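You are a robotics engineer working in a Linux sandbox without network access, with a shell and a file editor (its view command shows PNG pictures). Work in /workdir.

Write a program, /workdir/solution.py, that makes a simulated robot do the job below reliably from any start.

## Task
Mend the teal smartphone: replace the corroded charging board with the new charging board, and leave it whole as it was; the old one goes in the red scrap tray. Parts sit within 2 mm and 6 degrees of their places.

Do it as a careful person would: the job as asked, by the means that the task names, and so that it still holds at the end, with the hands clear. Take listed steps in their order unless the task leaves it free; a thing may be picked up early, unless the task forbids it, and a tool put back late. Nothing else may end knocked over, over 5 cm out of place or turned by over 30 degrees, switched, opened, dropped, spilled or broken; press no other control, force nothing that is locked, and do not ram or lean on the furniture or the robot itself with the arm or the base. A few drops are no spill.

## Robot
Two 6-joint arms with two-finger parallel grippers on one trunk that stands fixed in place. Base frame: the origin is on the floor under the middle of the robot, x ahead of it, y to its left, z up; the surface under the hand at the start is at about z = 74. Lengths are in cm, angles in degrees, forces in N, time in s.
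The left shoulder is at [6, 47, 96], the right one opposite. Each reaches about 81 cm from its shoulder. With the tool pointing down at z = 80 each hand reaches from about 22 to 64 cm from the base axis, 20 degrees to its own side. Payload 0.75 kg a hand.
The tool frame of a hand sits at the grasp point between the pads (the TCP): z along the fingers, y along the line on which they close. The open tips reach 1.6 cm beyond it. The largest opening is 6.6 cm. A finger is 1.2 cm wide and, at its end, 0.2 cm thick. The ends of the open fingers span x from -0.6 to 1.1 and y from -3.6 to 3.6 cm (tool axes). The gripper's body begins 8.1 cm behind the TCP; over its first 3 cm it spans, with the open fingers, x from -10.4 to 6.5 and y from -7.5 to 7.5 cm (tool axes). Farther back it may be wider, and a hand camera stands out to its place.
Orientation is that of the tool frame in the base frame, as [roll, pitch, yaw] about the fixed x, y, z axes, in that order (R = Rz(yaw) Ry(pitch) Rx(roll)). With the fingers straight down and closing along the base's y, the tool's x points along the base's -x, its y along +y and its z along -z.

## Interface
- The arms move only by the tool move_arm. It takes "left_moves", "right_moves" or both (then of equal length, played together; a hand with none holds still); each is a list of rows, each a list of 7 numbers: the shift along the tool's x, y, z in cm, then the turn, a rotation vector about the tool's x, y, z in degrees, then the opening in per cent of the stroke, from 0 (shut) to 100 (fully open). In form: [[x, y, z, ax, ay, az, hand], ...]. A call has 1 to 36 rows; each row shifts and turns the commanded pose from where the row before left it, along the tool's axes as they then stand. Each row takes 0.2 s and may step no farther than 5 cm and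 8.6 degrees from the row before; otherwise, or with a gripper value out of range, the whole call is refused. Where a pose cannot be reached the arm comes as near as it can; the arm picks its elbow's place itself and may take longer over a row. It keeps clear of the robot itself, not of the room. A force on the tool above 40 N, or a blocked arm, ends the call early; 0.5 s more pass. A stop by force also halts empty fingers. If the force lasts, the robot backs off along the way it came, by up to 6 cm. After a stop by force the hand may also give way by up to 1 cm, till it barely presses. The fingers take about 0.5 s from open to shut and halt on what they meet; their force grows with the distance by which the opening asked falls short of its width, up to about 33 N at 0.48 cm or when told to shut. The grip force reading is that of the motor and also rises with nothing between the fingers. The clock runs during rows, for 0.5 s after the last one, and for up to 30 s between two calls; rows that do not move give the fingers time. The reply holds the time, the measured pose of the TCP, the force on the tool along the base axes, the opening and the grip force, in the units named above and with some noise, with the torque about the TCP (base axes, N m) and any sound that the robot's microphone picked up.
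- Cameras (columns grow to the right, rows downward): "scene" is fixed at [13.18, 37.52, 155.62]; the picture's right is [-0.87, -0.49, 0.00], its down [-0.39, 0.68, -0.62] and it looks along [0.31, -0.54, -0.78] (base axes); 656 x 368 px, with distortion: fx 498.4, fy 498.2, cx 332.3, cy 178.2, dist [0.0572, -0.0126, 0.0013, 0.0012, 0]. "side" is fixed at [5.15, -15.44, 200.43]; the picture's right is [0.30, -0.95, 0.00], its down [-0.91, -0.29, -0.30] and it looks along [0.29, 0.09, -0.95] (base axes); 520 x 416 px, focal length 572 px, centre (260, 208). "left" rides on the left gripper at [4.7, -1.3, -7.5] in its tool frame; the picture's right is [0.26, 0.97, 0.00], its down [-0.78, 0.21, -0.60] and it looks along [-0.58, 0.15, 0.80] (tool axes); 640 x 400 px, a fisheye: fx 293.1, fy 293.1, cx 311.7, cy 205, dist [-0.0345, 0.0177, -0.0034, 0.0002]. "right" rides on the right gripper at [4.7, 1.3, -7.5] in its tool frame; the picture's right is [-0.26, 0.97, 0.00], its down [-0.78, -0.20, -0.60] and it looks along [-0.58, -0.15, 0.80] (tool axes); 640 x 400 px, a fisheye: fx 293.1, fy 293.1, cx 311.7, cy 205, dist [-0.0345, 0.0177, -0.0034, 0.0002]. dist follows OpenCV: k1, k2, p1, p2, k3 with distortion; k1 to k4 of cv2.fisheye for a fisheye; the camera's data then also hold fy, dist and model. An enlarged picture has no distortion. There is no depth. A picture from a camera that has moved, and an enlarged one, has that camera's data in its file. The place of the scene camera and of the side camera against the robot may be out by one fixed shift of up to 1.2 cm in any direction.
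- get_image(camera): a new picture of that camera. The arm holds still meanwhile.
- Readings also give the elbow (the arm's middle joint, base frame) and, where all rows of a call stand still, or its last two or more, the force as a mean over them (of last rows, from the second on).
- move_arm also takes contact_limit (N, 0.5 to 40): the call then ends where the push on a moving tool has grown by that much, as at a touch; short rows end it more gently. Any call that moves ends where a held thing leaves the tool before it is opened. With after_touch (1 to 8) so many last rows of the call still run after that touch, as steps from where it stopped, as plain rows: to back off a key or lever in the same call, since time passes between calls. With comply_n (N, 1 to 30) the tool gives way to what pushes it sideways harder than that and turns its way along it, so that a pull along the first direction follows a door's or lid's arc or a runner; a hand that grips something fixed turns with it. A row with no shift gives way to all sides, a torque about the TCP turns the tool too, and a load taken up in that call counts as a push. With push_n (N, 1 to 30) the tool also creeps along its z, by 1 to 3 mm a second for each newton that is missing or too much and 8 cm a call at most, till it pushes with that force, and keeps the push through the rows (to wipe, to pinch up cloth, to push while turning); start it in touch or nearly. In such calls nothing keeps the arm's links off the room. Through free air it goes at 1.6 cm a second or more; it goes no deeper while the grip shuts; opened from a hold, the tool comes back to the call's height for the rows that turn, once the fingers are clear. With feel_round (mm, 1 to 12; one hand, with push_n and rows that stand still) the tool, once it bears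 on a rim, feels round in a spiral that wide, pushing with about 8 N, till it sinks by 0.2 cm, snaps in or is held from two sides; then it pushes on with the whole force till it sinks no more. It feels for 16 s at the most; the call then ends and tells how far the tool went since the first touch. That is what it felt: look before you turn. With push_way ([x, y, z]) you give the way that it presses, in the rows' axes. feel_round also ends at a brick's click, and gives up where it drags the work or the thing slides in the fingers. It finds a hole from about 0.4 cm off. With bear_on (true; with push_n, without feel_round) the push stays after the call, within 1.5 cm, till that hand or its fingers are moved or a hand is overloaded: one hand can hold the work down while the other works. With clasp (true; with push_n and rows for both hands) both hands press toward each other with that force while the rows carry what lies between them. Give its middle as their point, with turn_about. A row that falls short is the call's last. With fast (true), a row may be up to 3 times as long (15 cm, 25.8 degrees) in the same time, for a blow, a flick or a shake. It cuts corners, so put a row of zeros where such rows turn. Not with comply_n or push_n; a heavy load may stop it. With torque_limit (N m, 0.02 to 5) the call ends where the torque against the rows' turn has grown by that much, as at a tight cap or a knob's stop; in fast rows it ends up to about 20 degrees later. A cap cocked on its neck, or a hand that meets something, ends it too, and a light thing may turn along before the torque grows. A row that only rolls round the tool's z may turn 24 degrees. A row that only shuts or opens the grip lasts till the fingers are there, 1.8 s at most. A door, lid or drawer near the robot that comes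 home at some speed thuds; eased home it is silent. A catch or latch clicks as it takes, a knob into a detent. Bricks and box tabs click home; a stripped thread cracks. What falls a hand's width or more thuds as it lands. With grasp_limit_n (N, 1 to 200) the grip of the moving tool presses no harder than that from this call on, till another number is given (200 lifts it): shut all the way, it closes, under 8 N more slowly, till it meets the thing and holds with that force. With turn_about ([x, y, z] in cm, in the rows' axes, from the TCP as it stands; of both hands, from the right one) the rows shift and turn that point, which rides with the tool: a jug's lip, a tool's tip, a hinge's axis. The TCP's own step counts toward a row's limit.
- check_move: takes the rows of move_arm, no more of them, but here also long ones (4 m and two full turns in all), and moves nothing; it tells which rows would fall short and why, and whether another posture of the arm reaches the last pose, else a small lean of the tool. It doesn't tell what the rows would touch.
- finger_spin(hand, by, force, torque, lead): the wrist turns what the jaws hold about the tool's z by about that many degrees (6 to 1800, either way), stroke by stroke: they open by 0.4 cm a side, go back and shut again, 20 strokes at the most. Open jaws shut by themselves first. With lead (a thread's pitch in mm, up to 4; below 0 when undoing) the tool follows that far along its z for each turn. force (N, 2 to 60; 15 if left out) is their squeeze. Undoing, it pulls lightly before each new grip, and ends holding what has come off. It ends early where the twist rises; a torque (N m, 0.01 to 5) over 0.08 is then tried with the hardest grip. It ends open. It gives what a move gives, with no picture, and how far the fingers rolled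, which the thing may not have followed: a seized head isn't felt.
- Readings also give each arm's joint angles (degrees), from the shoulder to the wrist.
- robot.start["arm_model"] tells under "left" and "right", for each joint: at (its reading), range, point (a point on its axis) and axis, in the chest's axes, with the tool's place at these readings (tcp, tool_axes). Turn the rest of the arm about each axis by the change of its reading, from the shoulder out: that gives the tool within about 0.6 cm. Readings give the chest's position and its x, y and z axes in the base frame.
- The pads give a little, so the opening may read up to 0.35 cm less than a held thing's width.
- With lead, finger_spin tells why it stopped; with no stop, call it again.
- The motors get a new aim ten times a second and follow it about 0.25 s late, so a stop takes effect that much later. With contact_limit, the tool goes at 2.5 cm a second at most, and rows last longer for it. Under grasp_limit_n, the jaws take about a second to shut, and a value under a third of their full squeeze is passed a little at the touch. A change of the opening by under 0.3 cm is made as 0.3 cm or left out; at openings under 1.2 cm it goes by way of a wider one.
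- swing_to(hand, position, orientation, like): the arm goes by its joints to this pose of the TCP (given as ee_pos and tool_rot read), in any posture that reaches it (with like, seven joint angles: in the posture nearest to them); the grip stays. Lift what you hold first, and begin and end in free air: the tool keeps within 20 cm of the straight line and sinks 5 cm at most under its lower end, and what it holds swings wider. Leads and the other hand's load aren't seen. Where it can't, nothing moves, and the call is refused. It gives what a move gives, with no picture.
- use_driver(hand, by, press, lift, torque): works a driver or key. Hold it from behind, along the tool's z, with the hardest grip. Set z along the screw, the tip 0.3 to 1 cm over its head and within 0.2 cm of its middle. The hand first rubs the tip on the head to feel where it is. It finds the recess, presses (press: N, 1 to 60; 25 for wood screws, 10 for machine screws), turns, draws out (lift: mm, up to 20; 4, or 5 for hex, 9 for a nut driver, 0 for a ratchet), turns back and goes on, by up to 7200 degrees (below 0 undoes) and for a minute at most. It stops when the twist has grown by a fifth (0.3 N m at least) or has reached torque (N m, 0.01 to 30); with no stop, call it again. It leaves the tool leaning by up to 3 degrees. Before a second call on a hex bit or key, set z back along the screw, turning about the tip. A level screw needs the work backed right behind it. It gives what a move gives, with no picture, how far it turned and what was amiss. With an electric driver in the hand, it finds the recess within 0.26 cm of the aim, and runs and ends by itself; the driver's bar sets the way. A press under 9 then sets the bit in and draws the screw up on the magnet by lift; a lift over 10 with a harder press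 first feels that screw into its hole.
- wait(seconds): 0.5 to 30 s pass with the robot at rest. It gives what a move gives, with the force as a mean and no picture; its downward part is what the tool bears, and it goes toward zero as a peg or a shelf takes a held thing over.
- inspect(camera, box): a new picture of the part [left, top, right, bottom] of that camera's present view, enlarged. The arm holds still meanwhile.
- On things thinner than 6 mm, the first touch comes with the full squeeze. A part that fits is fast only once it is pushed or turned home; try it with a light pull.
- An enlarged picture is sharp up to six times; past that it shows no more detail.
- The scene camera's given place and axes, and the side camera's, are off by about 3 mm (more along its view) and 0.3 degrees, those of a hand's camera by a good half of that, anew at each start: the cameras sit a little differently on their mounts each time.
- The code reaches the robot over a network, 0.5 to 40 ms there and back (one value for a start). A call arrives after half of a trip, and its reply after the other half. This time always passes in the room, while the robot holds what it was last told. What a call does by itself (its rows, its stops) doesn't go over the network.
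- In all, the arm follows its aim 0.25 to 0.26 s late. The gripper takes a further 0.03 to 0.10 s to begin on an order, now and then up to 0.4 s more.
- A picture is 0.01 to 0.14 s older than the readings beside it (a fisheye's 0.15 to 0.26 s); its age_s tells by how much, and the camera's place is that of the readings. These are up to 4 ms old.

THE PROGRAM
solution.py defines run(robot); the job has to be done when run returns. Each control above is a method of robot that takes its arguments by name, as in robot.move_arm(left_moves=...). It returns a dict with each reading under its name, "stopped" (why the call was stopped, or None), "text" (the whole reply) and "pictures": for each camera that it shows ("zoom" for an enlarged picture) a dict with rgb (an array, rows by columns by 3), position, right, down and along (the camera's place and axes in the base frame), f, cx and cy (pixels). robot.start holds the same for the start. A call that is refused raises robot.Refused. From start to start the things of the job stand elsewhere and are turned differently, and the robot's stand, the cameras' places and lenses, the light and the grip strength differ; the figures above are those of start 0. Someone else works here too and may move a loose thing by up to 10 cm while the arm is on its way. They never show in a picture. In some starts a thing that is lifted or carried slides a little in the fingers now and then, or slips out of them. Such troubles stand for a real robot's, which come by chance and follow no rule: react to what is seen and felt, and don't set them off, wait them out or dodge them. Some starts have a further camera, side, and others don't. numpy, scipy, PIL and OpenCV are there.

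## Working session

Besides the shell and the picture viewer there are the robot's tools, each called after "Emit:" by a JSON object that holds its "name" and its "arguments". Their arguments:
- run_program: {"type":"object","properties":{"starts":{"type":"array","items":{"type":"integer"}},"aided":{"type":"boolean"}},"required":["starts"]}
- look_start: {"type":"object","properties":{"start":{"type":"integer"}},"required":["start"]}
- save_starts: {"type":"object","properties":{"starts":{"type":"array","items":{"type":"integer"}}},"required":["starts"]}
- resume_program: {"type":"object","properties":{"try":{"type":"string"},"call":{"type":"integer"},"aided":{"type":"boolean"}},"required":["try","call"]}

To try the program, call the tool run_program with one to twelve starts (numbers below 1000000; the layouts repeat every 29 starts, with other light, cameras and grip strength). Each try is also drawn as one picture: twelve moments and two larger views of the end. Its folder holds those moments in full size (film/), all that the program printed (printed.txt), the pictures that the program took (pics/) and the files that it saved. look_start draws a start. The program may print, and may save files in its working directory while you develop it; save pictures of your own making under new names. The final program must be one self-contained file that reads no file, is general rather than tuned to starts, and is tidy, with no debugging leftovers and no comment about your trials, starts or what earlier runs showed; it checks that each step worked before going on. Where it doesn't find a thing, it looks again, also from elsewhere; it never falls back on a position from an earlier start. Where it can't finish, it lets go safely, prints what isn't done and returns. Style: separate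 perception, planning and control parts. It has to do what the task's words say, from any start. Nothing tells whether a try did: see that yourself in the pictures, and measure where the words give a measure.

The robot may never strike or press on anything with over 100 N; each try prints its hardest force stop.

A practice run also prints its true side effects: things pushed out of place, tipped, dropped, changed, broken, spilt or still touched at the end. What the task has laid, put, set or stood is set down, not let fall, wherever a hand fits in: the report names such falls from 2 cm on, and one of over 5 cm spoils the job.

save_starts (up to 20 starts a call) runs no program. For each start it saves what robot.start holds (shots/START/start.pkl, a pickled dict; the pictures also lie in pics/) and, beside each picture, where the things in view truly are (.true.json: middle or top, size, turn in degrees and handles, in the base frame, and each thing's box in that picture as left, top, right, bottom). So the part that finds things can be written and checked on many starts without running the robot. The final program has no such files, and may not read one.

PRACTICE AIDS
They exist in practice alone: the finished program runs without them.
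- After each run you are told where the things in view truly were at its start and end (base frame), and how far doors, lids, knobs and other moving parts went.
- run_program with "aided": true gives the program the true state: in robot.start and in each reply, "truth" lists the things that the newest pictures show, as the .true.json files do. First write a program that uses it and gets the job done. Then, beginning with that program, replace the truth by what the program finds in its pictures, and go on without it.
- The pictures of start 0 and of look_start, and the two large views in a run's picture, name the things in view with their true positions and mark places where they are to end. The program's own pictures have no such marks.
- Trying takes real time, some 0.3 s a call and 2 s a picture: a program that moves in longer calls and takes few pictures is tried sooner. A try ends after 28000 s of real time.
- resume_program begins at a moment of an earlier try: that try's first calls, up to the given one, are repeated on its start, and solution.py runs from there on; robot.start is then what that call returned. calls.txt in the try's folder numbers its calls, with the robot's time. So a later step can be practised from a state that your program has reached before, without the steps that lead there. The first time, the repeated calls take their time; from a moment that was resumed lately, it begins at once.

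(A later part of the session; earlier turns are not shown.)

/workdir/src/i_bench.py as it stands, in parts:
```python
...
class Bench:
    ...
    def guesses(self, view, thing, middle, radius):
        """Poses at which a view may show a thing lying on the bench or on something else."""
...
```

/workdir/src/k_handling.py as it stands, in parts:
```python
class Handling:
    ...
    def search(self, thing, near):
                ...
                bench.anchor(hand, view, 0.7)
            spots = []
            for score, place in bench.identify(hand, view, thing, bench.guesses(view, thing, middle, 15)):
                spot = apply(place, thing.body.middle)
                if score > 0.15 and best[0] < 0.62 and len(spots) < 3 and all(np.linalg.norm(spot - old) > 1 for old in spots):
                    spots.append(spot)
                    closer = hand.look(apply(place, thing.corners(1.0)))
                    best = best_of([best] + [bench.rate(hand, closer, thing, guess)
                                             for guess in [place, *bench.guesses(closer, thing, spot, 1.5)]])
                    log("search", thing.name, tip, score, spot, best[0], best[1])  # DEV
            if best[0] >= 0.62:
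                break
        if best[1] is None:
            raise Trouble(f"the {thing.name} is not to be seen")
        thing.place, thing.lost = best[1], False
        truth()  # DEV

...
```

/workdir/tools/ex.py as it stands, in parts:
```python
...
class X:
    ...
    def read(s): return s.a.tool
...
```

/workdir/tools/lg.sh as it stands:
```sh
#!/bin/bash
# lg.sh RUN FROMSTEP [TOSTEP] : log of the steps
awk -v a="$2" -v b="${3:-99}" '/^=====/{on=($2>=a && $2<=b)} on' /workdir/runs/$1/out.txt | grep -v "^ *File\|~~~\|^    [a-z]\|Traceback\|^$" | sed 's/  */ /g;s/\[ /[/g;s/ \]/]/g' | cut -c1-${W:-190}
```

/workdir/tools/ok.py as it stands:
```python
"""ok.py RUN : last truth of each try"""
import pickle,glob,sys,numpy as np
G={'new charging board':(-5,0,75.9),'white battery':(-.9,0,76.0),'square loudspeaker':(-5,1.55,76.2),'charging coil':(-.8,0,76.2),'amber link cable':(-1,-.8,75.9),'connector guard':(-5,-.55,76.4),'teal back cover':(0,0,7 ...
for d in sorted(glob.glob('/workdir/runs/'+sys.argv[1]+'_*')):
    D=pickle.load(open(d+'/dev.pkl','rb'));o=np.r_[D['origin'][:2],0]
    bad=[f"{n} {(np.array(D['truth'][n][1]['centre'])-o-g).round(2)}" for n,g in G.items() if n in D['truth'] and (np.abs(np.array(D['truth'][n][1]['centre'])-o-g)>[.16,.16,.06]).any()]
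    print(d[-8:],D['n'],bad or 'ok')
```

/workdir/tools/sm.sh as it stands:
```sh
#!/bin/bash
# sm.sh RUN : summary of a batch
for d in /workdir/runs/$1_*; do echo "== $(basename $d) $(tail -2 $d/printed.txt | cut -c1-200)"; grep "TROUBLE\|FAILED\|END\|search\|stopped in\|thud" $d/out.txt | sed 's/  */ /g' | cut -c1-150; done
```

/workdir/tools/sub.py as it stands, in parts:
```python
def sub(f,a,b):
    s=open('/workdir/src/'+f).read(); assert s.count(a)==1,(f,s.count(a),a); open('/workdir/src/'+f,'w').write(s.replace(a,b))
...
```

Emit:
{"name": "run_program", "arguments": {"starts": [154,155,156,157,158,159,160,161,162,163,164,166], "aided": true}}

```text
start 154: the program ran to its end; ended at 507 s after 453 calls; force stops 0; side effects: none; picture: runs/038_start154/film.png
truly, at the start (base frame, cm): new charging board middle [43.0, 8.0, 75.3], turned -90.0 degrees; smartphone frame middle [48.8, -4.5, 76.0], turned -90.0 degrees; teal back cover middle [48.8, -4.5, 76.3], turned -90.0 degrees; scrap top [53.5, 9.5, 74.4], turned -90.0 degrees; display module middle [45.5, -31.2, 75.3], turned -90.0 degrees; earpiece capsule middle [45.5, -37.3, 75.3], turned -90.0 degrees; red scrap tray middle [53.5, 9.5, 75.1], turned -90.0 degrees; round loudspeaker middle [56.0, -31.2, 75.4], turned -90.0 degrees; white torch lamp middle [45.5, -42.0, 75.4], turned -90.0 degrees; grey chassis middle [58.0, -39.0, 75.7], turned -90.0 degrees
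truly, at the end (base frame, cm): new charging board middle [43.8, -4.5, 75.9], turned -90.0 degrees; white battery middle [39.6, -2.5, 75.3], turned -87.0 degrees; square loudspeaker middle [32.8, -18.1, 74.4], turned -90.0 degrees; charging coil middle [36.8, -15.7, 74.3], turned -90.0 degrees; smartphone frame middle [48.8, -4.5, 76.0], turned -90.0 degrees; amber link cable middle [47.8, -5.3, 75.9], turned -90.0 degrees; connector guard middle [26.8, -1.3, 74.2], turned 0.0 degrees; teal back cover middle [31.7, -7.8, 74.5], turned -90.0 degrees; corroded charging board middle [52.7, 11.6, 74.6], turned -89.0 degrees; scrap top [53.5, 9.5, 74.4], turned -90.0 degrees; earpiece capsule middle [45.5, -37.3, 75.3], turned -90.0 degrees; white torch lamp middle [45.5, -42.0, 75.4], turned -90.0 degrees; display module middle [45.5, -31.2, 75.3], turned -90.0 degrees; rubber keypad middle [45.5, -48.0, 75.4], turned -90.0 degrees; round loudspeaker middle [56.0, -31.2, 75.4], turned -90.0 degrees; grey chassis middle [58.0, -39.0, 75.7], turned -90.0 degrees
FAILED ValueError('operands could not be broadcast together with shapes (2,) (3,) ')

start 155: the program ran to its end; ended at 209 s after 169 calls; force stops 0; side effects: none; picture: runs/038_start155/film.png
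truly, at the start (base frame, cm): new charging board middle [43.0, 8.0, 75.3], turned -90.0 degrees; smartphone frame middle [48.8, -4.5, 76.0], turned -90.0 degrees; teal back cover middle [48.8, -4.5, 76.3], turned -90.0 degrees; scrap top [53.5, 9.5, 74.4], turned -90.0 degrees; display module middle [45.5, -31.2, 75.3], turned -90.0 degrees; earpiece capsule middle [45.5, -37.3, 75.3], turned -90.0 degrees; red scrap tray middle [53.5, 9.5, 75.1], turned -90.0 degrees; round loudspeaker middle [56.0, -31.2, 75.4], turned -90.0 degrees; white torch lamp middle [45.5, -42.0, 75.4], turned -90.0 degrees; grey chassis middle [58.0, -39.0, 75.7], turned -90.0 degrees; rubber keypad middle [45.5, -48.0, 75.4], turned -90.0 degrees; smartphone leaflet middle [76.4, -7.0, 87.3], turned -95.0 degrees; front housing middle [58.0, -48.0, 75.6], turned -90.0 degrees
truly, at the end (base frame, cm): new charging board middle [43.0, 8.0, 75.3], turned -90.0 degrees; white battery middle [40.4, -6.0, 75.8], turned -90.0 degrees; square loudspeaker middle [32.8, -18.2, 74.4], turned -92.0 degrees; charging coil middle [37.0, -15.8, 74.3], turned -92.0 degrees; smartphone frame middle [48.8, -4.5, 76.0], turned -90.0 degrees; amber link cable middle [47.8, -5.3, 75.9], turned -90.0 degrees; connector guard middle [27.2, -1.3, 74.2], turned -1.0 degrees; teal back cover middle [32.1, -8.1, 74.5], turned -91.0 degrees; corroded charging board middle [43.8, -4.5, 75.9], turned -90.0 degrees; scrap top [53.5, 9.5, 74.4], turned -90.0 degrees; earpiece capsule middle [45.5, -37.3, 75.3], turned -90.0 degrees; white torch lamp middle [45.5, -42.0, 75.4], turned -90.0 degrees; display module middle [45.5, -31.2, 75.3], turned -90.0 degrees; rubber keypad middle [45.5, -48.0, 75.4], turned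 -90.0 degrees; round loudspeaker middle [56.0, -31.2, 75.4], turned -90.0 degrees; grey chassis middle [58.0, -39.0, 75.7], turned -90.0 degrees
FAILED ValueError('operands could not be broadcast together with shapes (2,) (3,) ')

start 156: the program ran to its end; ended at 783 s after 684 calls; force stops 0; side effects: none; picture: runs/038_start156/film.png
truly, at the start (base frame, cm): new charging board middle [43.0, 8.0, 75.3], turned -90.0 degrees; smartphone frame middle [48.8, -4.5, 76.0], turned -90.0 degrees; teal back cover middle [48.8, -4.5, 76.3], turned -90.0 degrees; scrap top [52.9, 8.0, 74.4], turned 126.0 degrees; display module middle [45.5, -31.2, 75.3], turned -90.0 degrees; earpiece capsule middle [45.5, -37.3, 75.3], turned -90.0 degrees; round loudspeaker middle [56.0, -31.2, 75.4], turned -90.0 degrees; white torch lamp middle [45.5, -42.0, 75.4], turned -90.0 degrees; grey chassis middle [58.0, -39.0, 75.7], turned -90.0 degrees; rubber keypad middle [45.5, -48.0, 75.4], turned -90.0 degrees; red scrap tray middle [52.9, 8.0, 75.1], turned 126.0 degrees; smartphone leaflet middle [73.8, -6.1, 87.3], turned -97.0 degrees; front housing middle [58.0, -48.0, 75.6], turned -90.0 degrees
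truly, at the end (base frame, cm): new charging board middle [43.8, -4.5, 75.9], turned -90.0 degrees; white battery middle [47.9, -4.5, 76.0], turned -90.0 degrees; square loudspeaker middle [43.8, -3.0, 76.2], turned -90.0 degrees; charging coil middle [48.0, -4.5, 76.2], turned -90.0 degrees; smartphone frame middle [48.8, -4.5, 76.0], turned -90.0 degrees; amber link cable middle [47.8, -5.3, 75.9], turned -90.0 degrees; connector guard middle [43.8, -5.1, 76.4], turned -90.0 degrees; teal back cover middle [30.0, -2.1, 74.5], turned -90.0 degrees; corroded charging board middle [53.3, 9.1, 74.6], turned -150.0 degrees; scrap top [53.0, 7.8, 74.4], turned 126.0 degrees; earpiece capsule middle [45.5, -37.3, 75.3], turned -90.0 degrees; white torch lamp middle [45.5, -42.0, 75.4], turned -90.0 degrees; display module middle [45.5, -31.2, 75.3], turned -90.0 degrees; rubber keypad middle [45.5, -48.0, 75.4], turned -90.0 degrees; round loudspeaker middle [56.0, -31.2, 75.4], turned -90.0 degrees; grey chassis middle [58.0, -39.0, 75.7], turned -90.0 degrees
FAILED ValueError('operands could not be broadcast together with shapes (2,) (3,) ')

start 157: the program ran to its end; ended at 638 s after 586 calls; force stops 1, the hardest at 40 N; side effects: none; picture: runs/038_start157/film.png
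truly, at the start (base frame, cm): new charging board middle [43.0, 18.0, 75.3], turned -90.0 degrees; smartphone frame middle [48.8, 5.5, 76.0], turned -90.0 degrees; teal back cover middle [48.8, 5.5, 76.3], turned -90.0 degrees; scrap top [53.5, 19.5, 74.4], turned -90.0 degrees; red scrap tray middle [53.5, 19.5, 75.1], turned -90.0 degrees; display module middle [45.5, -21.2, 75.3], turned -90.0 degrees; earpiece capsule middle [45.5, -27.3, 75.3], turned -90.0 degrees; round loudspeaker middle [56.0, -21.2, 75.4], turned -90.0 degrees; white torch lamp middle [45.5, -32.0, 75.4], turned -90.0 degrees; smartphone leaflet middle [70.3, 3.8, 87.3], turned -91.0 degrees; grey chassis middle [58.0, -29.0, 75.7], turned -90.0 degrees; rubber keypad middle [45.5, -38.0, 75.4], turned -90.0 degrees
truly, at the end (base frame, cm): new charging board middle [43.8, 5.5, 75.9], turned -90.0 degrees; white battery middle [47.9, 5.5, 76.0], turned -90.0 degrees; square loudspeaker middle [43.8, 7.0, 76.2], turned -89.0 degrees; charging coil middle [48.0, 5.5, 76.2], turned -89.0 degrees; smartphone frame middle [48.8, 5.5, 76.0], turned -90.0 degrees; amber link cable middle [47.9, 4.7, 75.9], turned -90.0 degrees; connector guard middle [43.8, 4.9, 76.4], turned -90.0 degrees; teal back cover middle [48.8, 5.5, 76.3], turned -91.0 degrees; corroded charging board middle [53.9, 19.2, 74.6], turned -89.0 degrees; scrap top [53.6, 19.4, 74.4], turned -90.0 degrees; rubber keypad middle [45.5, -38.0, 75.4], turned -90.0 degrees; white torch lamp middle [45.5, -32.0, 75.4], turned -90.0 degrees; earpiece capsule middle [45.5, -27.3, 75.3], turned -90.0 degrees; display module middle [45.5, -21.2, 75.3], turned -90.0 degrees; front housing middle [58.0, -38.0, 75.6], turned -90.0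 degrees; grey chassis middle [58.0, -29.0, 75.7], turned -90.0 degrees

start 158: the program ran to its end; ended at 683 s after 601 calls; force stops 0; side effects: none; picture: runs/038_start158/film.png
truly, at the start (base frame, cm): new charging board middle [38.0, 13.0, 75.3], turned -90.0 degrees; smartphone frame middle [43.8, 0.5, 76.0], turned -90.0 degrees; teal back cover middle [43.8, 0.5, 76.3], turned -90.0 degrees; scrap top [28.0, 9.1, 74.4], turned 33.0 degrees; red scrap tray middle [28.0, 9.1, 75.1], turned 33.0 degrees; display module middle [40.5, -26.2, 75.3], turned -90.0 degrees; round loudspeaker middle [51.0, -26.2, 75.4], turned -90.0 degrees; grey chassis middle [53.0, -34.0, 75.7], turned -90.0 degrees; rubber keypad middle [40.5, -43.0, 75.4], turned -90.0 degrees; smartphone leaflet middle [71.2, -6.0, 87.3], turned -84.0 degrees
truly, at the end (base frame, cm): new charging board middle [38.8, 0.5, 75.9], turned -90.0 degrees; white battery middle [42.9, 0.5, 76.0], turned -90.0 degrees; square loudspeaker middle [38.8, 2.1, 76.2], turned -90.0 degrees; charging coil middle [43.0, 0.5, 76.2], turned -90.0 degrees; smartphone frame middle [43.8, 0.5, 75.9], turned -90.0 degrees; amber link cable middle [42.8, -0.3, 75.9], turned -90.0 degrees; connector guard middle [38.8, -0.1, 76.4], turned -90.0 degrees; teal back cover middle [43.8, 0.5, 76.3], turned -90.0 degrees; scrap top [28.0, 9.3, 74.4], turned 33.0 degrees; white torch lamp middle [40.5, -37.0, 75.4], turned -90.0 degrees; rubber keypad middle [40.5, -43.0, 75.4], turned -90.0 degrees; earpiece capsule middle [40.5, -32.3, 75.3], turned -90.0 degrees; display module middle [40.5, -26.2, 75.3], turned -90.0 degrees; grey chassis middle [53.0, -34.0, 75.7], turned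 -90.0 degrees; front housing middle [53.0, -43.0, 75.6], turned -90.0 degrees; round loudspeaker middle [51.0, -26.2, 75.4], turned -90.0 degrees

start 159: the program ran to its end; ended at 658 s after 585 calls; force stops 0; side effects: none; picture: runs/038_start159/film.png
truly, at the start (base frame, cm): new charging board middle [38.0, 18.0, 75.3], turned -90.0 degrees; smartphone frame middle [43.8, 5.5, 76.0], turned -90.0 degrees; teal back cover middle [43.8, 5.5, 76.3], turned -90.0 degrees; scrap top [48.5, 19.5, 74.4], turned -90.0 degrees; red scrap tray middle [48.5, 19.5, 75.1], turned -90.0 degrees; display module middle [40.5, -21.2, 75.3], turned -90.0 degrees; earpiece capsule middle [40.5, -27.3, 75.3], turned -90.0 degrees; round loudspeaker middle [51.0, -21.2, 75.4], turned -90.0 degrees; white torch lamp middle [40.5, -32.0, 75.4], turned -90.0 degrees; smartphone leaflet middle [71.1, 0.5, 87.3], turned -92.0 degrees; grey chassis middle [53.0, -29.0, 75.7], turned -90.0 degrees
truly, at the end (base frame, cm): new charging board middle [38.8, 5.5, 75.9], turned -90.0 degrees; white battery middle [42.9, 5.5, 76.0], turned -90.0 degrees; square loudspeaker middle [38.8, 7.1, 76.2], turned -90.0 degrees; charging coil middle [43.0, 5.5, 76.2], turned -90.0 degrees; smartphone frame middle [43.8, 5.5, 76.0], turned -90.0 degrees; amber link cable middle [42.8, 4.7, 75.9], turned -90.0 degrees; connector guard middle [38.8, 5.0, 76.4], turned -90.0 degrees; teal back cover middle [43.8, 5.5, 76.3], turned -90.0 degrees; corroded charging board middle [48.2, 19.8, 74.6], turned -90.0 degrees; scrap top [48.5, 19.5, 74.4], turned -90.0 degrees; rubber keypad middle [40.5, -38.0, 75.4], turned -90.0 degrees; white torch lamp middle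 [40.5, -32.0, 75.4], turned -90.0 degrees; earpiece capsule middle [40.5, -27.3, 75.3], turned -90.0 degrees; display module middle [40.5, -21.2, 75.3], turned -90.0 degrees; front housing middle [53.0, -38.0, 75.6], turned -90.0 degrees; grey chassis middle [53.0, -29.0, 75.7], turned -90.0 degrees

start 160: the program ran to its end; ended at 690 s after 619 calls; force stops 0; side effects: none; picture: runs/038_start160/film.png
truly, at the start (base frame, cm): new charging board middle [43.0, 3.0, 75.3], turned -90.0 degrees; smartphone frame middle [48.8, -9.5, 76.0], turned -90.0 degrees; teal back cover middle [48.8, -9.5, 76.3], turned -90.0 degrees; scrap top [34.7, 3.1, 74.4], turned -91.0 degrees; red scrap tray middle [34.7, 3.1, 75.1], turned -91.0 degrees; display module middle [45.5, -36.2, 75.3], turned -90.0 degrees; earpiece capsule middle [45.5, -42.3, 75.3], turned -90.0 degrees; round loudspeaker middle [56.0, -36.2, 75.4], turned -90.0 degrees; white torch lamp middle [45.5, -47.0, 75.4], turned -90.0 degrees; grey chassis middle [58.0, -44.0, 75.7], turned -90.0 degrees; rubber keypad middle [45.5, -53.0, 75.4], turned -90.0 degrees
truly, at the end (base frame, cm): new charging board middle [43.8, -9.5, 75.9], turned -90.0 degrees; smartphone frame middle [48.8, -9.5, 76.0], turned -90.0 degrees; teal back cover middle [48.8, -9.5, 76.3], turned -90.0 degrees; corroded charging board middle [35.5, 3.9, 74.6], turned -90.0 degrees; scrap top [34.7, 3.1, 74.4], turned -91.0 degrees; display module middle [45.5, -36.2, 75.3], turned -90.0 degrees; earpiece capsule middle [45.5, -42.3, 75.3], turned -90.0 degrees; white torch lamp middle [45.5, -47.0, 75.4], turned -90.0 degrees; rubber keypad middle [45.5, -53.0, 75.4], turned -90.0 degrees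; round loudspeaker middle [56.0, -36.2, 75.4], turned -90.0 degrees; grey chassis middle [58.0, -44.0, 75.7], turned -90.0 degrees; front housing middle [58.0, -53.0, 75.6], turned -90.0 degrees; red scrap tray middle [34.7, 3.1, 75.1], turned -91.0 degrees

start 161: the program ran to its end; ended at 757 s after 683 calls; force stops 0; side effects: none; picture: runs/038_start161/film.png
truly, at the start (base frame, cm): new charging board middle [43.0, 8.1, 75.3], turned -88.0 degrees; smartphone frame middle [48.8, -4.5, 76.0], turned -90.0 degrees; teal back cover middle [48.8, -4.5, 76.3], turned -90.0 degrees; scrap top [53.5, 9.5, 74.4], turned -90.0 degrees; display module middle [45.5, -31.2, 75.3], turned -90.0 degrees; earpiece capsule middle [45.5, -37.3, 75.3], turned -90.0 degrees; round loudspeaker middle [56.0, -31.2, 75.4], turned -90.0 degrees; white torch lamp middle [45.5, -42.0, 75.4], turned -90.0 degrees; red scrap tray middle [53.5, 9.5, 75.1], turned -90.0 degrees; grey chassis middle [58.0, -39.0, 75.7], turned -90.0 degrees; rubber keypad middle [45.5, -48.0, 75.4], turned -90.0 degrees
truly, at the end (base frame, cm): new charging board middle [43.8, -4.5, 75.9], turned -90.0 degrees; white battery middle [47.9, -4.5, 76.0], turned -90.0 degrees; charging coil middle [48.0, -4.6, 76.2], turned -90.0 degrees; smartphone frame middle [48.8, -4.5, 76.0], turned -90.0 degrees; amber link cable middle [47.8, -5.3, 75.9], turned -90.0 degrees; connector guard middle [43.8, -5.0, 76.4], turned -90.0 degrees; teal back cover middle [48.8, -4.5, 76.3], turned -90.0 degrees; corroded charging board middle [54.3, 11.2, 74.6], turned -180.0 degrees; scrap top [53.5, 9.5, 74.4], turned -90.0 degrees; earpiece capsule middle [45.5, -37.3, 75.3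], turned -90.0 degrees; white torch lamp middle [45.5, -42.0, 75.4], turned -90.0 degrees; display module middle [45.5, -31.2, 75.3], turned -90.0 degrees; rubber keypad middle [45.5, -48.0, 75.4], turned -90.0 degrees; round loudspeaker middle [56.0, -31.2, 75.4], turned -90.0 degrees; grey chassis middle [58.0, -39.0, 75.7], turned -90.0 degrees; front housing middle [58.0, -48.0, 75.6], turned -90.0 degrees

start 162: the program ran to its end; ended at 662 s after 575 calls; force stops 0; side effects: none; picture: runs/038_start162/film.png
truly, at the start (base frame, cm): new charging board middle [38.0, 13.0, 75.3], turned -90.0 degrees; smartphone frame middle [43.8, 0.5, 76.0], turned -90.0 degrees; teal back cover middle [43.8, 0.5, 76.3], turned -90.0 degrees; scrap top [48.5, 14.5, 74.4], turned -90.0 degrees; display module middle [40.5, -26.2, 75.3], turned -90.0 degrees; red scrap tray middle [48.5, 14.5, 75.1], turned -90.0 degrees; earpiece capsule middle [40.5, -32.3, 75.3], turned -90.0 degrees; round loudspeaker middle [51.0, -26.2, 75.4], turned -90.0 degrees; white torch lamp middle [40.5, -37.0, 75.4], turned -90.0 degrees; grey chassis middle [53.0, -34.0, 75.7], turned -90.0 degrees; rubber keypad middle [40.5, -43.0, 75.4], turned -90.0 degrees; smartphone leaflet middle [69.2, -2.8, 87.3], turned -87.0 degrees; front housing middle [53.0, -43.0, 75.6], turned -90.0 degrees
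truly, at the end (base frame, cm): new charging board middle [38.8, 0.5, 75.9], turned -90.0 degrees; white battery middle [42.9, 0.5, 76.0], turned -90.0 degrees; charging coil middle [43.0, 0.5, 76.2], turned -90.0 degrees; smartphone frame middle [43.8, 0.5, 76.0], turned -90.0 degrees; amber link cable middle [42.8, -0.3, 75.9], turned -91.0 degrees; connector guard middle [38.8, 0.0, 76.4], turned -90.0 degrees; teal back cover middle [43.8, 0.5, 76.3], turned -90.0 degrees; corroded charging board middle [48.2, 14.7, 74.6], turned -89.0 degrees; scrap top [48.5, 14.5, 74.4], turned -90.0 degrees; white torch lamp middle [40.5, -37.0, 75.4], turned -90.0 degrees; rubber keypad middle [40.5, -43.0, 75.4], turned -90.0 degrees; earpiece capsule middle [40.5, -32.3, 75.3], turned -90.0 degrees; display module middle [40.5, -26.2, 75.3], turned -90.0 degrees; grey chassis middle [53.0, -34.0, 75.7], turned -90.0 degrees; front housing middle [53.0, -43.0, 75.6], turned -90.0 degrees; round loudspeaker middle [51.0, -26.2, 75.4], turned -90.0 degrees

start 163: the program ran to its end; ended at 252 s after 202 calls; force stops 0; side effects: none; picture: runs/038_start163/film.png
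truly, at the start (base frame, cm): new charging board middle [38.0, 13.0, 75.3], turned -90.0 degrees; smartphone frame middle [43.8, 0.5, 76.0], turned -90.0 degrees; teal back cover middle [43.8, 0.5, 76.3], turned -90.0 degrees; scrap top [49.7, 12.4, 74.4], turned -112.0 degrees; display module middle [40.5, -26.2, 75.3], turned -90.0 degrees; earpiece capsule middle [40.5, -32.3, 75.3], turned -90.0 degrees; round loudspeaker middle [51.0, -26.2, 75.4], turned -90.0 degrees; white torch lamp middle [40.5, -37.0, 75.4], turned -90.0 degrees; red scrap tray middle [49.7, 12.4, 75.1], turned -112.0 degrees; grey chassis middle [53.0, -34.0, 75.7], turned -90.0 degrees; rubber keypad middle [40.5, -43.0, 75.4], turned -90.0 degrees; smartphone leaflet middle [72.1, -3.2, 87.3], turned -84.0 degrees
truly, at the end (base frame, cm): new charging board middle [38.0, 13.0, 75.3], turned -90.0 degrees; white battery middle [31.5, 10.7, 74.2], turned -89.0 degrees; square loudspeaker middle [28.4, 16.5, 74.4], turned -90.0 degrees; charging coil middle [32.0, 18.2, 74.3], turned -89.0 degrees; smartphone frame middle [43.8, 0.5, 76.0], turned -90.0 degrees; amber link cable middle [39.1, 20.4, 74.2], turned -90.0 degrees; connector guard middle [26.6, 9.6, 74.2], turned 0.0 degrees; teal back cover middle [29.2, 0.4, 74.5], turned -179.0 degrees; corroded charging board middle [38.8, 0.5, 75.9], turned -90.0 degrees; scrap top [49.7, 12.4, 74.4], turned -112.0 degrees; white torch lamp middle [40.5, -37.0, 75.4], turned -90.0 degrees; rubber keypad middle [40.5, -43.0, 75.4], turned -90.0 degrees; earpiece capsule middle [40.5, -32.3, 75.3], turned -90.0 degrees; display module middle [40.5, -26.2, 75.3], turned -90.0 degrees; grey chassis middle [53.0, -34.0, 75.7], turned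 -90.0 degrees; front housing middle [53.0, -43.0, 75.6], turned -90.0 degrees
FAILED ValueError('operands could not be broadcast together with shapes (2,) (3,) ')

start 164: the program ran to its end; ended at 106 s after 76 calls; force stops 0; side effects: none; picture: runs/038_start164/film.png
truly, at the start (base frame, cm): new charging board middle [43.0, 3.0, 75.3], turned -90.0 degrees; smartphone frame middle [48.8, -9.5, 76.0], turned -90.0 degrees; teal back cover middle [48.8, -9.5, 76.3], turned -90.0 degrees; scrap top [52.5, 6.2, 74.4], turned -94.0 degrees; display module middle [45.5, -36.2, 75.3], turned -90.0 degrees; red scrap tray middle [52.5, 6.2, 75.1], turned -94.0 degrees; earpiece capsule middle [45.5, -42.3, 75.3], turned -90.0 degrees; round loudspeaker middle [56.0, -36.2, 75.4], turned -90.0 degrees; white torch lamp middle [45.5, -47.0, 75.4], turned -90.0 degrees; grey chassis middle [58.0, -44.0, 75.7], turned -90.0 degrees; smartphone leaflet middle [75.5, -13.5, 87.3], turned -72.0 degrees; rubber keypad middle [45.5, -53.0, 75.4], turned -90.0 degrees
truly, at the end (base frame, cm): new charging board middle [43.0, 3.0, 75.3], turned -90.0 degrees; white battery middle [47.9, -9.5, 76.0], turned -90.0 degrees; square loudspeaker middle [43.8, -8.0, 76.2], turned -90.0 degrees; charging coil middle [48.0, -9.5, 76.2], turned -90.0 degrees; smartphone frame middle [48.8, -9.5, 76.0], turned -90.0 degrees; amber link cable middle [47.8, -10.3, 75.9], turned -90.0 degrees; connector guard middle [43.8, -10.1, 76.4], turned -90.0 degrees; teal back cover middle [31.8, -9.8, 74.5], turned -92.0 degrees; corroded charging board middle [43.8, -9.5, 75.9], turned -90.0 degrees; scrap top [52.5, 6.2, 74.4], turned -94.0 degrees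; display module middle [45.5, -36.2, 75.3], turned -90.0 degrees; earpiece capsule middle [45.5, -42.3, 75.3], turned -90.0 degrees; white torch lamp middle [45.5, -47.0, 75.4], turned -90.0 degrees; rubber keypad middle [45.5, -53.0, 75.4], turned -90.0 degrees; round loudspeaker middle [56.0, -36.2, 75.4], turned -90.0 degrees; grey chassis middle [58.0, -44.0, 75.7], turned -90.0 degrees
FAILED ValueError('operands could not be broadcast together with shapes (2,) (3,) ')

start 166: the program ran to its end; ended at 709 s after 638 calls; force stops 0; side effects: none; picture: runs/038_start166/film.png
truly, at the start (base frame, cm): new charging board middle [43.0, 8.0, 75.3], turned -90.0 degrees; smartphone frame middle [48.8, -4.5, 76.0], turned -90.0 degrees; teal back cover middle [48.8, -4.5, 76.3], turned -90.0 degrees; scrap top [53.5, 9.5, 74.4], turned -90.0 degrees; display module middle [45.5, -31.2, 75.3], turned -90.0 degrees; earpiece capsule middle [45.5, -37.3, 75.3], turned -90.0 degrees; round loudspeaker middle [56.0, -31.2, 75.4], turned -90.0 degrees; white torch lamp middle [45.5, -42.0, 75.4], turned -90.0 degrees; red scrap tray middle [53.5, 9.5, 75.1], turned -90.0 degrees; grey chassis middle [58.0, -39.0, 75.7], turned -90.0 degrees; rubber keypad middle [45.5, -48.0, 75.4], turned -90.0 degrees; front housing middle [58.0, -48.0, 75.6], turned -90.0 degrees; smartphone leaflet middle [77.3, -7.0, 87.3], turned -97.0 degrees
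truly, at the end (base frame, cm): new charging board middle [43.8, -4.5, 75.9], turned -90.0 degrees; white battery middle [47.9, -4.5, 76.0], turned -90.0 degrees; square loudspeaker middle [43.8, -3.0, 76.2], turned -90.0 degrees; charging coil middle [48.0, -4.5, 76.2], turned -89.0 degrees; smartphone frame middle [48.8, -4.5, 76.0], turned -90.0 degrees; amber link cable middle [47.8, -5.3, 75.9], turned -90.0 degrees; connector guard middle [43.8, -5.1, 76.4], turned -90.0 degrees; teal back cover middle [32.5, -0.3, 74.5], turned -72.0 degrees; corroded charging board middle [52.4, 11.0, 74.6], turned -89.0 degrees; scrap top [53.4, 9.6, 74.4], turned -90.0 degrees; earpiece capsule middle [45.5, -37.3, 75.3], turned -90.0 degrees; white torch lamp middle [45.5, -42.0, 75.4], turned -90.0 degrees; display module middle [45.5, -31.2, 75.3], turned -90.0 degrees; rubber keypad middle [45.5, -48.0, 75.4], turned -90.0 degrees; round loudspeaker middle [56.0, -31.2, 75.4], turned -90.0 degrees; grey chassis middle [58.0, -39.0, 75.7], turned -90.0 degrees
FAILED ValueError('operands could not be broadcast together with shapes (2,) (3,) ')
```

```bash
cd /workdir && python3 - <<'E'
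exec(open('tools/sub.py').read())
sub('k_handling.py','bench.guesses(closer, thing, spot, 1.5)','bench.guesses(closer, thing, spot[:2], 1.5)')
E
tools/sm.sh 038 | grep -v search; python3 tools/ok.py 038 | cut -c1-60
```

```text
== 038_start154 FAILED ValueError('operands could not be broadcast together with shapes (2,) (3,) ')
443 !! ['stopped in row 7 (right hand): the held thing left the tool; the commanded pose is now the measured one'] stopped in row 7 (right hand): the 
443 TROUBLE the right arm stopped: stopped in row 7 (right hand): the held thing left the tool; the commanded pose is now the measured one
FAILED Traceback (most recent call last):
== 038_start155 FAILED ValueError('operands could not be broadcast together with shapes (2,) (3,) ')
159 !! ['stopped in row 6 (right hand): the held thing left the tool; the commanded pose is now the measured one'] stopped in row 6 (right hand): the 
159 TROUBLE the right arm stopped: stopped in row 6 (right hand): the held thing left the tool; the commanded pose is now the measured one
FAILED raceback (most recent call last):
== 038_start156 FAILED ValueError('operands could not be broadcast together with shapes (2,) (3,) ')
176 TROUBLE the fingers did not close well on the battery
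467 TROUBLE the battery did not drop into its seat
674 TROUBLE the back cover is not where it was
FAILED Traceback (most recent call last):
== 038_start157 
190 !! ['stopped in row 3 (left hand): the force on the tool passed its limit at 40 N (the readings are from after the stop); the commanded pose is no
190 TROUBLE the left arm stopped: stopped in row 3 (left hand): the force on the tool passed its limit at 40 N (the readings are from after the stop);
END call 583 real 954
== 038_start158 
165 TROUBLE the fingers did not close well on the battery
END call 598 real 962
== 038_start159 
163 !! ['stopped in row 2 (left hand): the held thing left the tool; the commanded pose is now the measured one'] stopped in row 2 (left hand): the he
164 TROUBLE the fingers did not close well on the battery
END call 582 real 941
== 038_start160 
555 TROUBLE the back cover did not drop into its seat
END call 616 real 995
== 038_start161 
END call 680 real 1061
== 038_start162 
END call 572 real 932
== 038_start163 FAILED ValueError('operands could not be broadcast together with shapes (2,) (3,) ')
192 !! ['stopped in row 2 (left hand): the held thing left the tool; the commanded pose is now the measured one'] stopped in row 2 (left hand): the he
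192 TROUBLE the left arm stopped: stopped in row 2 (left hand): the held thing left the tool; the commanded pose is now the measured one
FAILED raceback (most recent call last):
== 038_start164 FAILED ValueError('operands could not be broadcast together with shapes (2,) (3,) ')
65 !! ['stopped in row 3 (right hand): the held thing left the tool; the commanded pose is now the measured one'] stopped in row 3 (right hand): the h
65 TROUBLE the right arm stopped: stopped in row 3 (right hand): the held thing left the tool; the commanded pose is now the measured one
FAILED raceback (most recent call last):
== 038_start166 FAILED ValueError('operands could not be broadcast together with shapes (2,) (3,) ')
628 TROUBLE the back cover is not where it was
FAILED Traceback (most recent call last):
start154 453 ['white battery [-8.3  2.  -0.7]', 'square loud
start155 169 ['new charging board [-0.8 12.5 -0.6]', 'white 
start156 684 ['teal back cover [-18.8   2.4  -1.8]']
start157 586 ok
start158 601 ok
start159 585 ok
start160 619 ok
start161 683 ok
start162 575 ok
start163 202 ['new charging board [-0.8 12.5 -0.6]', 'white 
start164 76 ['new charging board [-0.8 12.5 -0.6]', 'teal ba
start166 638 ['teal back cover [-16.3   4.2  -1.8]']
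```

```bash
cd /workdir && for s in 156 158 159; do echo == $s; tools/lg.sh 038_start$s 5 5 | head -24; done; echo; tools/lg.sh 038_start155 5 5 | head -30;  tools/lg.sh 038_start154 10 10 | head -30
```

```text
== 156
===== 5 take out the battery call 146 real 341 cpu 32
154 pick battery 0.65 [-0.03 -0.02 -0.79] | r tip [-0.81 -0.04 1.57] F [-16. -18. 2.] gap 5.18 off [-0.2 0.7]
157 pick battery 0.0 [-0.07 0.08 0.05] | r tip [-0.76 0.05 0.73] F [1. 1. 5.] gap 5.18 off [0.1 0.9]
158 relaxed [-0.14 0.18 -0.26]
163 pick battery 0.0 [0.03 0. 0.12] | r tip [-0.86 -0.02 0.66] F [5. 6. 3.] gap 5.18 off [-0.3 1.]
168 pick battery 0.0 [0.1 0. 0.12] | r tip [-0.93 -0.02 0.66] F [9. 11. -7.] gap 5.18 off [-2. 0.2]
173 pick battery 0.0 [-0.06 -0.03 0.03] | r tip [-0.77 -0.06 0.74] F [16. 17. -6.] gap 5.18 off [-2.1 0.4]
174 relaxed [-0.05 -0.04 0.01]
175 grip 10 0 0.8 [-0.03 0.01 -0.23] | r tip [-0.8 -0.02 1.] F [-10. -10. -3.] gap 4.29 off [-1.4 0.6]
176 TROUBLE the fingers did not close well on the battery
180 side 180.0 1 [-0.01 0.04 0.02] -0.17 0.4
183 side 90.0 2 [-0.02 -0.02 -0.05] -0.01 1.74 ~ [-0.08 0.01 0.1]
190 pick battery 0.7 [-0.06 -0.04 -0.84] | r tip [-0.79 -0.04 1.6] F [-9. -11. -0.] gap 5.18 off [-0.7 0.3]
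195 pick battery 0.0 [-0.09 0.01 0.03] | r tip [-0.76 0.02 0.71] F [-2. -0. 0.] gap 5.18 off [-0.6 0.1]
196 relaxed [-0.1 0.01 0.02]
197 grip 10 0 0.8 [-0.17 -0.08 -0.03] | r tip [-0.68 -0.06 0.77] F [-1. 0. -0.] gap 4.29 off [-0.8 0.3]
198 lift 0.45 [-0.11 -0.03 0.23]
199 lift 1.0 [-0.06 -0.09 0.91]
203 spot check battery 3950 2814 3607
203 spot battery [-12.75 -19.25 -1.14] 0.0 1
206 spot check battery 3909 0 419
210 set battery -0.04 | r tip [-12.66 -19.34 -1.11] F [-6. -6. 14.] gap 4.29 off [1.4 0.]
216 resembles battery 0.78
216 lies battery [-12.77 -19.37 -1.14] -0.26 0.09
== 158
===== 5 take out the battery call 129 real 284 cpu 26
138 pick battery 0.65 [0.03 0.12 -0.54] | l tip [-0.8 0.12 1.29] F [11. -14. -1.] gap 5.18 off [-1. 0.6]
143 pick battery 0.0 [0.11 0.14 0.21] | l tip [-0.95 0.15 0.54] F [-0. 0. 1.] gap 5.18 off [-0. 0.1]
148 pick battery 0.0 [-0.01 -0.06 0.05] | l tip [-0.82 -0.06 0.71] F [-12. 16. 3.] gap 5.18 off [0.2 0.3]
149 relaxed [-0.04 -0.06 -0.12]
152 pick battery 0.0 [0.02 -0.07 0.01] | l tip [-0.86 -0.07 0.75] F [-4. 5. 1.] gap 5.18 off [-0.2 0.6]
153 relaxed [0.06 0.01 -0.15]
158 pick battery 0.0 [-0.02 -0.03 -0.06] | l tip [-0.81 -0.03 0.82] F [-5. 8. 4.] gap 5.18 off [0.1 0.6]
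159 relaxed [0.03 0.03 -0.12]
162 pick battery 0.0 [-0.05 -0.09 -0.03] | l tip [-0.79 -0.09 0.78] F [6. -9. 3.] gap 5.18 off [0.1 0.2]
163 relaxed [-0.04 -0.06 -0.26]
164 grip 10 0 0.8 [-0.06 -0.11 -0.24] | l tip [-0.78 -0.11 0.99] F [-6. 9. 1.] gap 0.0 off [-0.4 0.8]
165 TROUBLE the fingers did not close well on the battery
169 side 180.0 1 [-0.01 -0.01 0.02] -0.11 0.23
172 side -90.0 2 [-0.01 -0.01 -0.01] -0.14 0.32 ~ [-0. 0.01 0.02]
179 pick battery 0.7 [0.06 -0.01 -0.72] | l tip [-0.87 -0.02 1.48] F [4. -5. 4.] gap 5.18 off [0.1 0.7]
184 pick battery 0.0 [0.03 0.07 0.1] | l tip [-0.84 0.06 0.66] F [8. -12. -7.] gap 5.18 off [-2. 0.4]
187 pick battery 0.0 [0.01 0.05 0.01] | l tip [-0.82 0.04 0.74] F [8. -10. -4.] gap 5.18 off [-1.7 0.3]
188 relaxed [-0.01 -0.02 0.03]
189 grip 15 0 0.8 [-0.04 0.04 0.04] | l tip [-0.77 0.03 0.71] F [16. -22. 0.] gap 4.27 off [-1.3 0.2]
190 lift 0.45 [-0.24 0.02 0.21]
191 lift 1.0 [-0.16 -0.02 1.12]
195 spot check battery 3819 0 0
199 set battery 0.05 | l tip [1.13 10.73 -1.06] F [-8. 7. 8.] gap 4.27 off [1.1 0.4]
== 159
===== 5 take out the battery call 150 real 342 cpu 33
157 pick battery 0.65 [-0.11 0.01 -0.57] | l tip [-0.78 0.02 1.26] F [-1. 2. 4.] gap 5.18 off [0.4 0.4]
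161 pick battery 0.0 [0.03 0.08 -0.05] | l tip [-0.92 0.09 0.74] F [-10. 11. 1.] gap 5.18 off [-0.1 0.4]
162 relaxed [0.01 0.06 -0.1]
163 !! ['stopped in row 2 (left hand): the held thing left the tool; the commanded pose is now the measured one'] stopped in row 2 (left hand): the held thing left the tool; the commanded po
163 grip 0 0 0.8 [-0.19 -0.02 -0.26] | l tip [-0.71 -0.01 0.96] F [-2. 2. -1.] gap 0.0 off [0. -0.]
164 TROUBLE the fingers did not close well on the battery
168 side 180.0 1 [-0.03 -0.03 0.] -0.5 0.46
171 side 90.0 2 [-0.02 -0.02 -0.02] -0.44 0.23 ~ [0.02 -0.02 0.01]
179 pick battery 0.7 [-0.08 -0.02 -0.8] | l tip [-0.82 -0.04 1.44] F [-4. 3. 3.] gap 5.18 off [0.7 0.2]
182 pick battery 0.0 [-0.06 0.02 0.02] | l tip [-0.84 -0. 0.61] F [4. -6. 4.] gap 5.18 off [0.9 0.3]
183 relaxed [-0.04 0.05 0.06]
184 grip 0 0 0.8 [-0.05 0.03 0.03] | l tip [-0.85 0.01 0.6] F [-3. 4. 0.] gap 4.28 off [0.3 -0.]
185 lift 0.45 [-0.13 0.06 0.29]
186 lift 1.0 [-0.08 0.08 1.12]
190 spot check battery 3826 0 0
194 set battery -0.0 | l tip [-12.51 10.29 -1.22] F [-6. 8. 13.] gap 4.28 off [2.1 -0.2]
200 resembles battery 0.72
200 lies battery [-12.53 10.27 -1.13] 0.17 0.05
 T battery -12.6,10.3,-1.2 y0 t0 z-1.4

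===== 5 take out the battery call 140 real 341 cpu 32
148 pick battery 0.65 [0.04 -0.06 -0.56] | r tip [-0.87 -0.07 1.31] F [8. 10. -7.] gap 5.18 off [-2.2 0.4]
153 pick battery 0.0 [-0.05 0.1 0.03] | r tip [-0.78 0.09 0.71] F [9. 12. 0.] gap 5.18 off [-0.6 0.5]
154 relaxed [-0.05 0.08 0.03]
155 grip 10 0 0.8 [-0.09 0.08 -0.] | r tip [-0.74 0.06 0.74] F [2. 2. 0.] gap 4.29 off [-0.9 0.6]
156 lift 0.45 [-0.08 -0.14 0.27]
157 lift 1.0 [-0.03 -0.1 1.08]
159 !! ['stopped in row 6 (right hand): the held thing left the tool; the commanded pose is now the measured one'] stopped in row 6 (right hand): the held thing left the tool; the commanded 
159 TROUBLE the right arm stopped: stopped in row 6 (right hand): the held thing left the tool; the commanded pose is now the measured one
FAILED raceback (most recent call last):
ValueError: operands could not be broadcast together with shapes (2,) (3,) 
 T cover -16.7,-3.6,-0.9 y-1 t0 z-1.4 | battery -8.4,-1.5,0.4 y0 t14 z-0.5
===== 10 fit the battery call 423 real 692 cpu 42
428 resembles battery 0.73
432 resembles battery 0.62
432 pick battery 0.65 [-0.08 0.03 -0.7] | r tip [-17.03 4.55 -0.35] F [-2. -3. 2.] gap 5.84 off [0. 0.1]
435 touch 0.04 | r tip [-17.01 4.48 -1.27] F [-8. -15. 12.] gap 5.86 off [1.4 0.4]
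438 eased 0.03 [-0.08 -0.03 0.23] | r tip [-17.01 4.5 -1.24] F [3. 8. -4.] gap 5.84 off [-1.3 0.3]
439 grip 15 0 1.4 [-0.11 0.01 0.2] | r tip [-16.99 4.54 -1.21] F [6. 16. 0.] gap 4.28 off [-1.2 0.2]
440 lift 0.45 [0.01 -0.15 0.46]
441 lift 1.0 [0.03 0.02 1.05]
443 !! ['stopped in row 7 (right hand): the held thing left the tool; the commanded pose is now the measured one'] stopped in row 7 (right hand): the held thing left the tool; the commanded 
443 TROUBLE the right arm stopped: stopped in row 7 (right hand): the held thing left the tool; the commanded pose is now the measured one
ValueError: operands could not be broadcast together with shapes (2,) (3,) 
 T new -5,0,0.5 y0 t0 z0.3 | battery -9.2,2,-0.1 y3 t22 z-1.4
```

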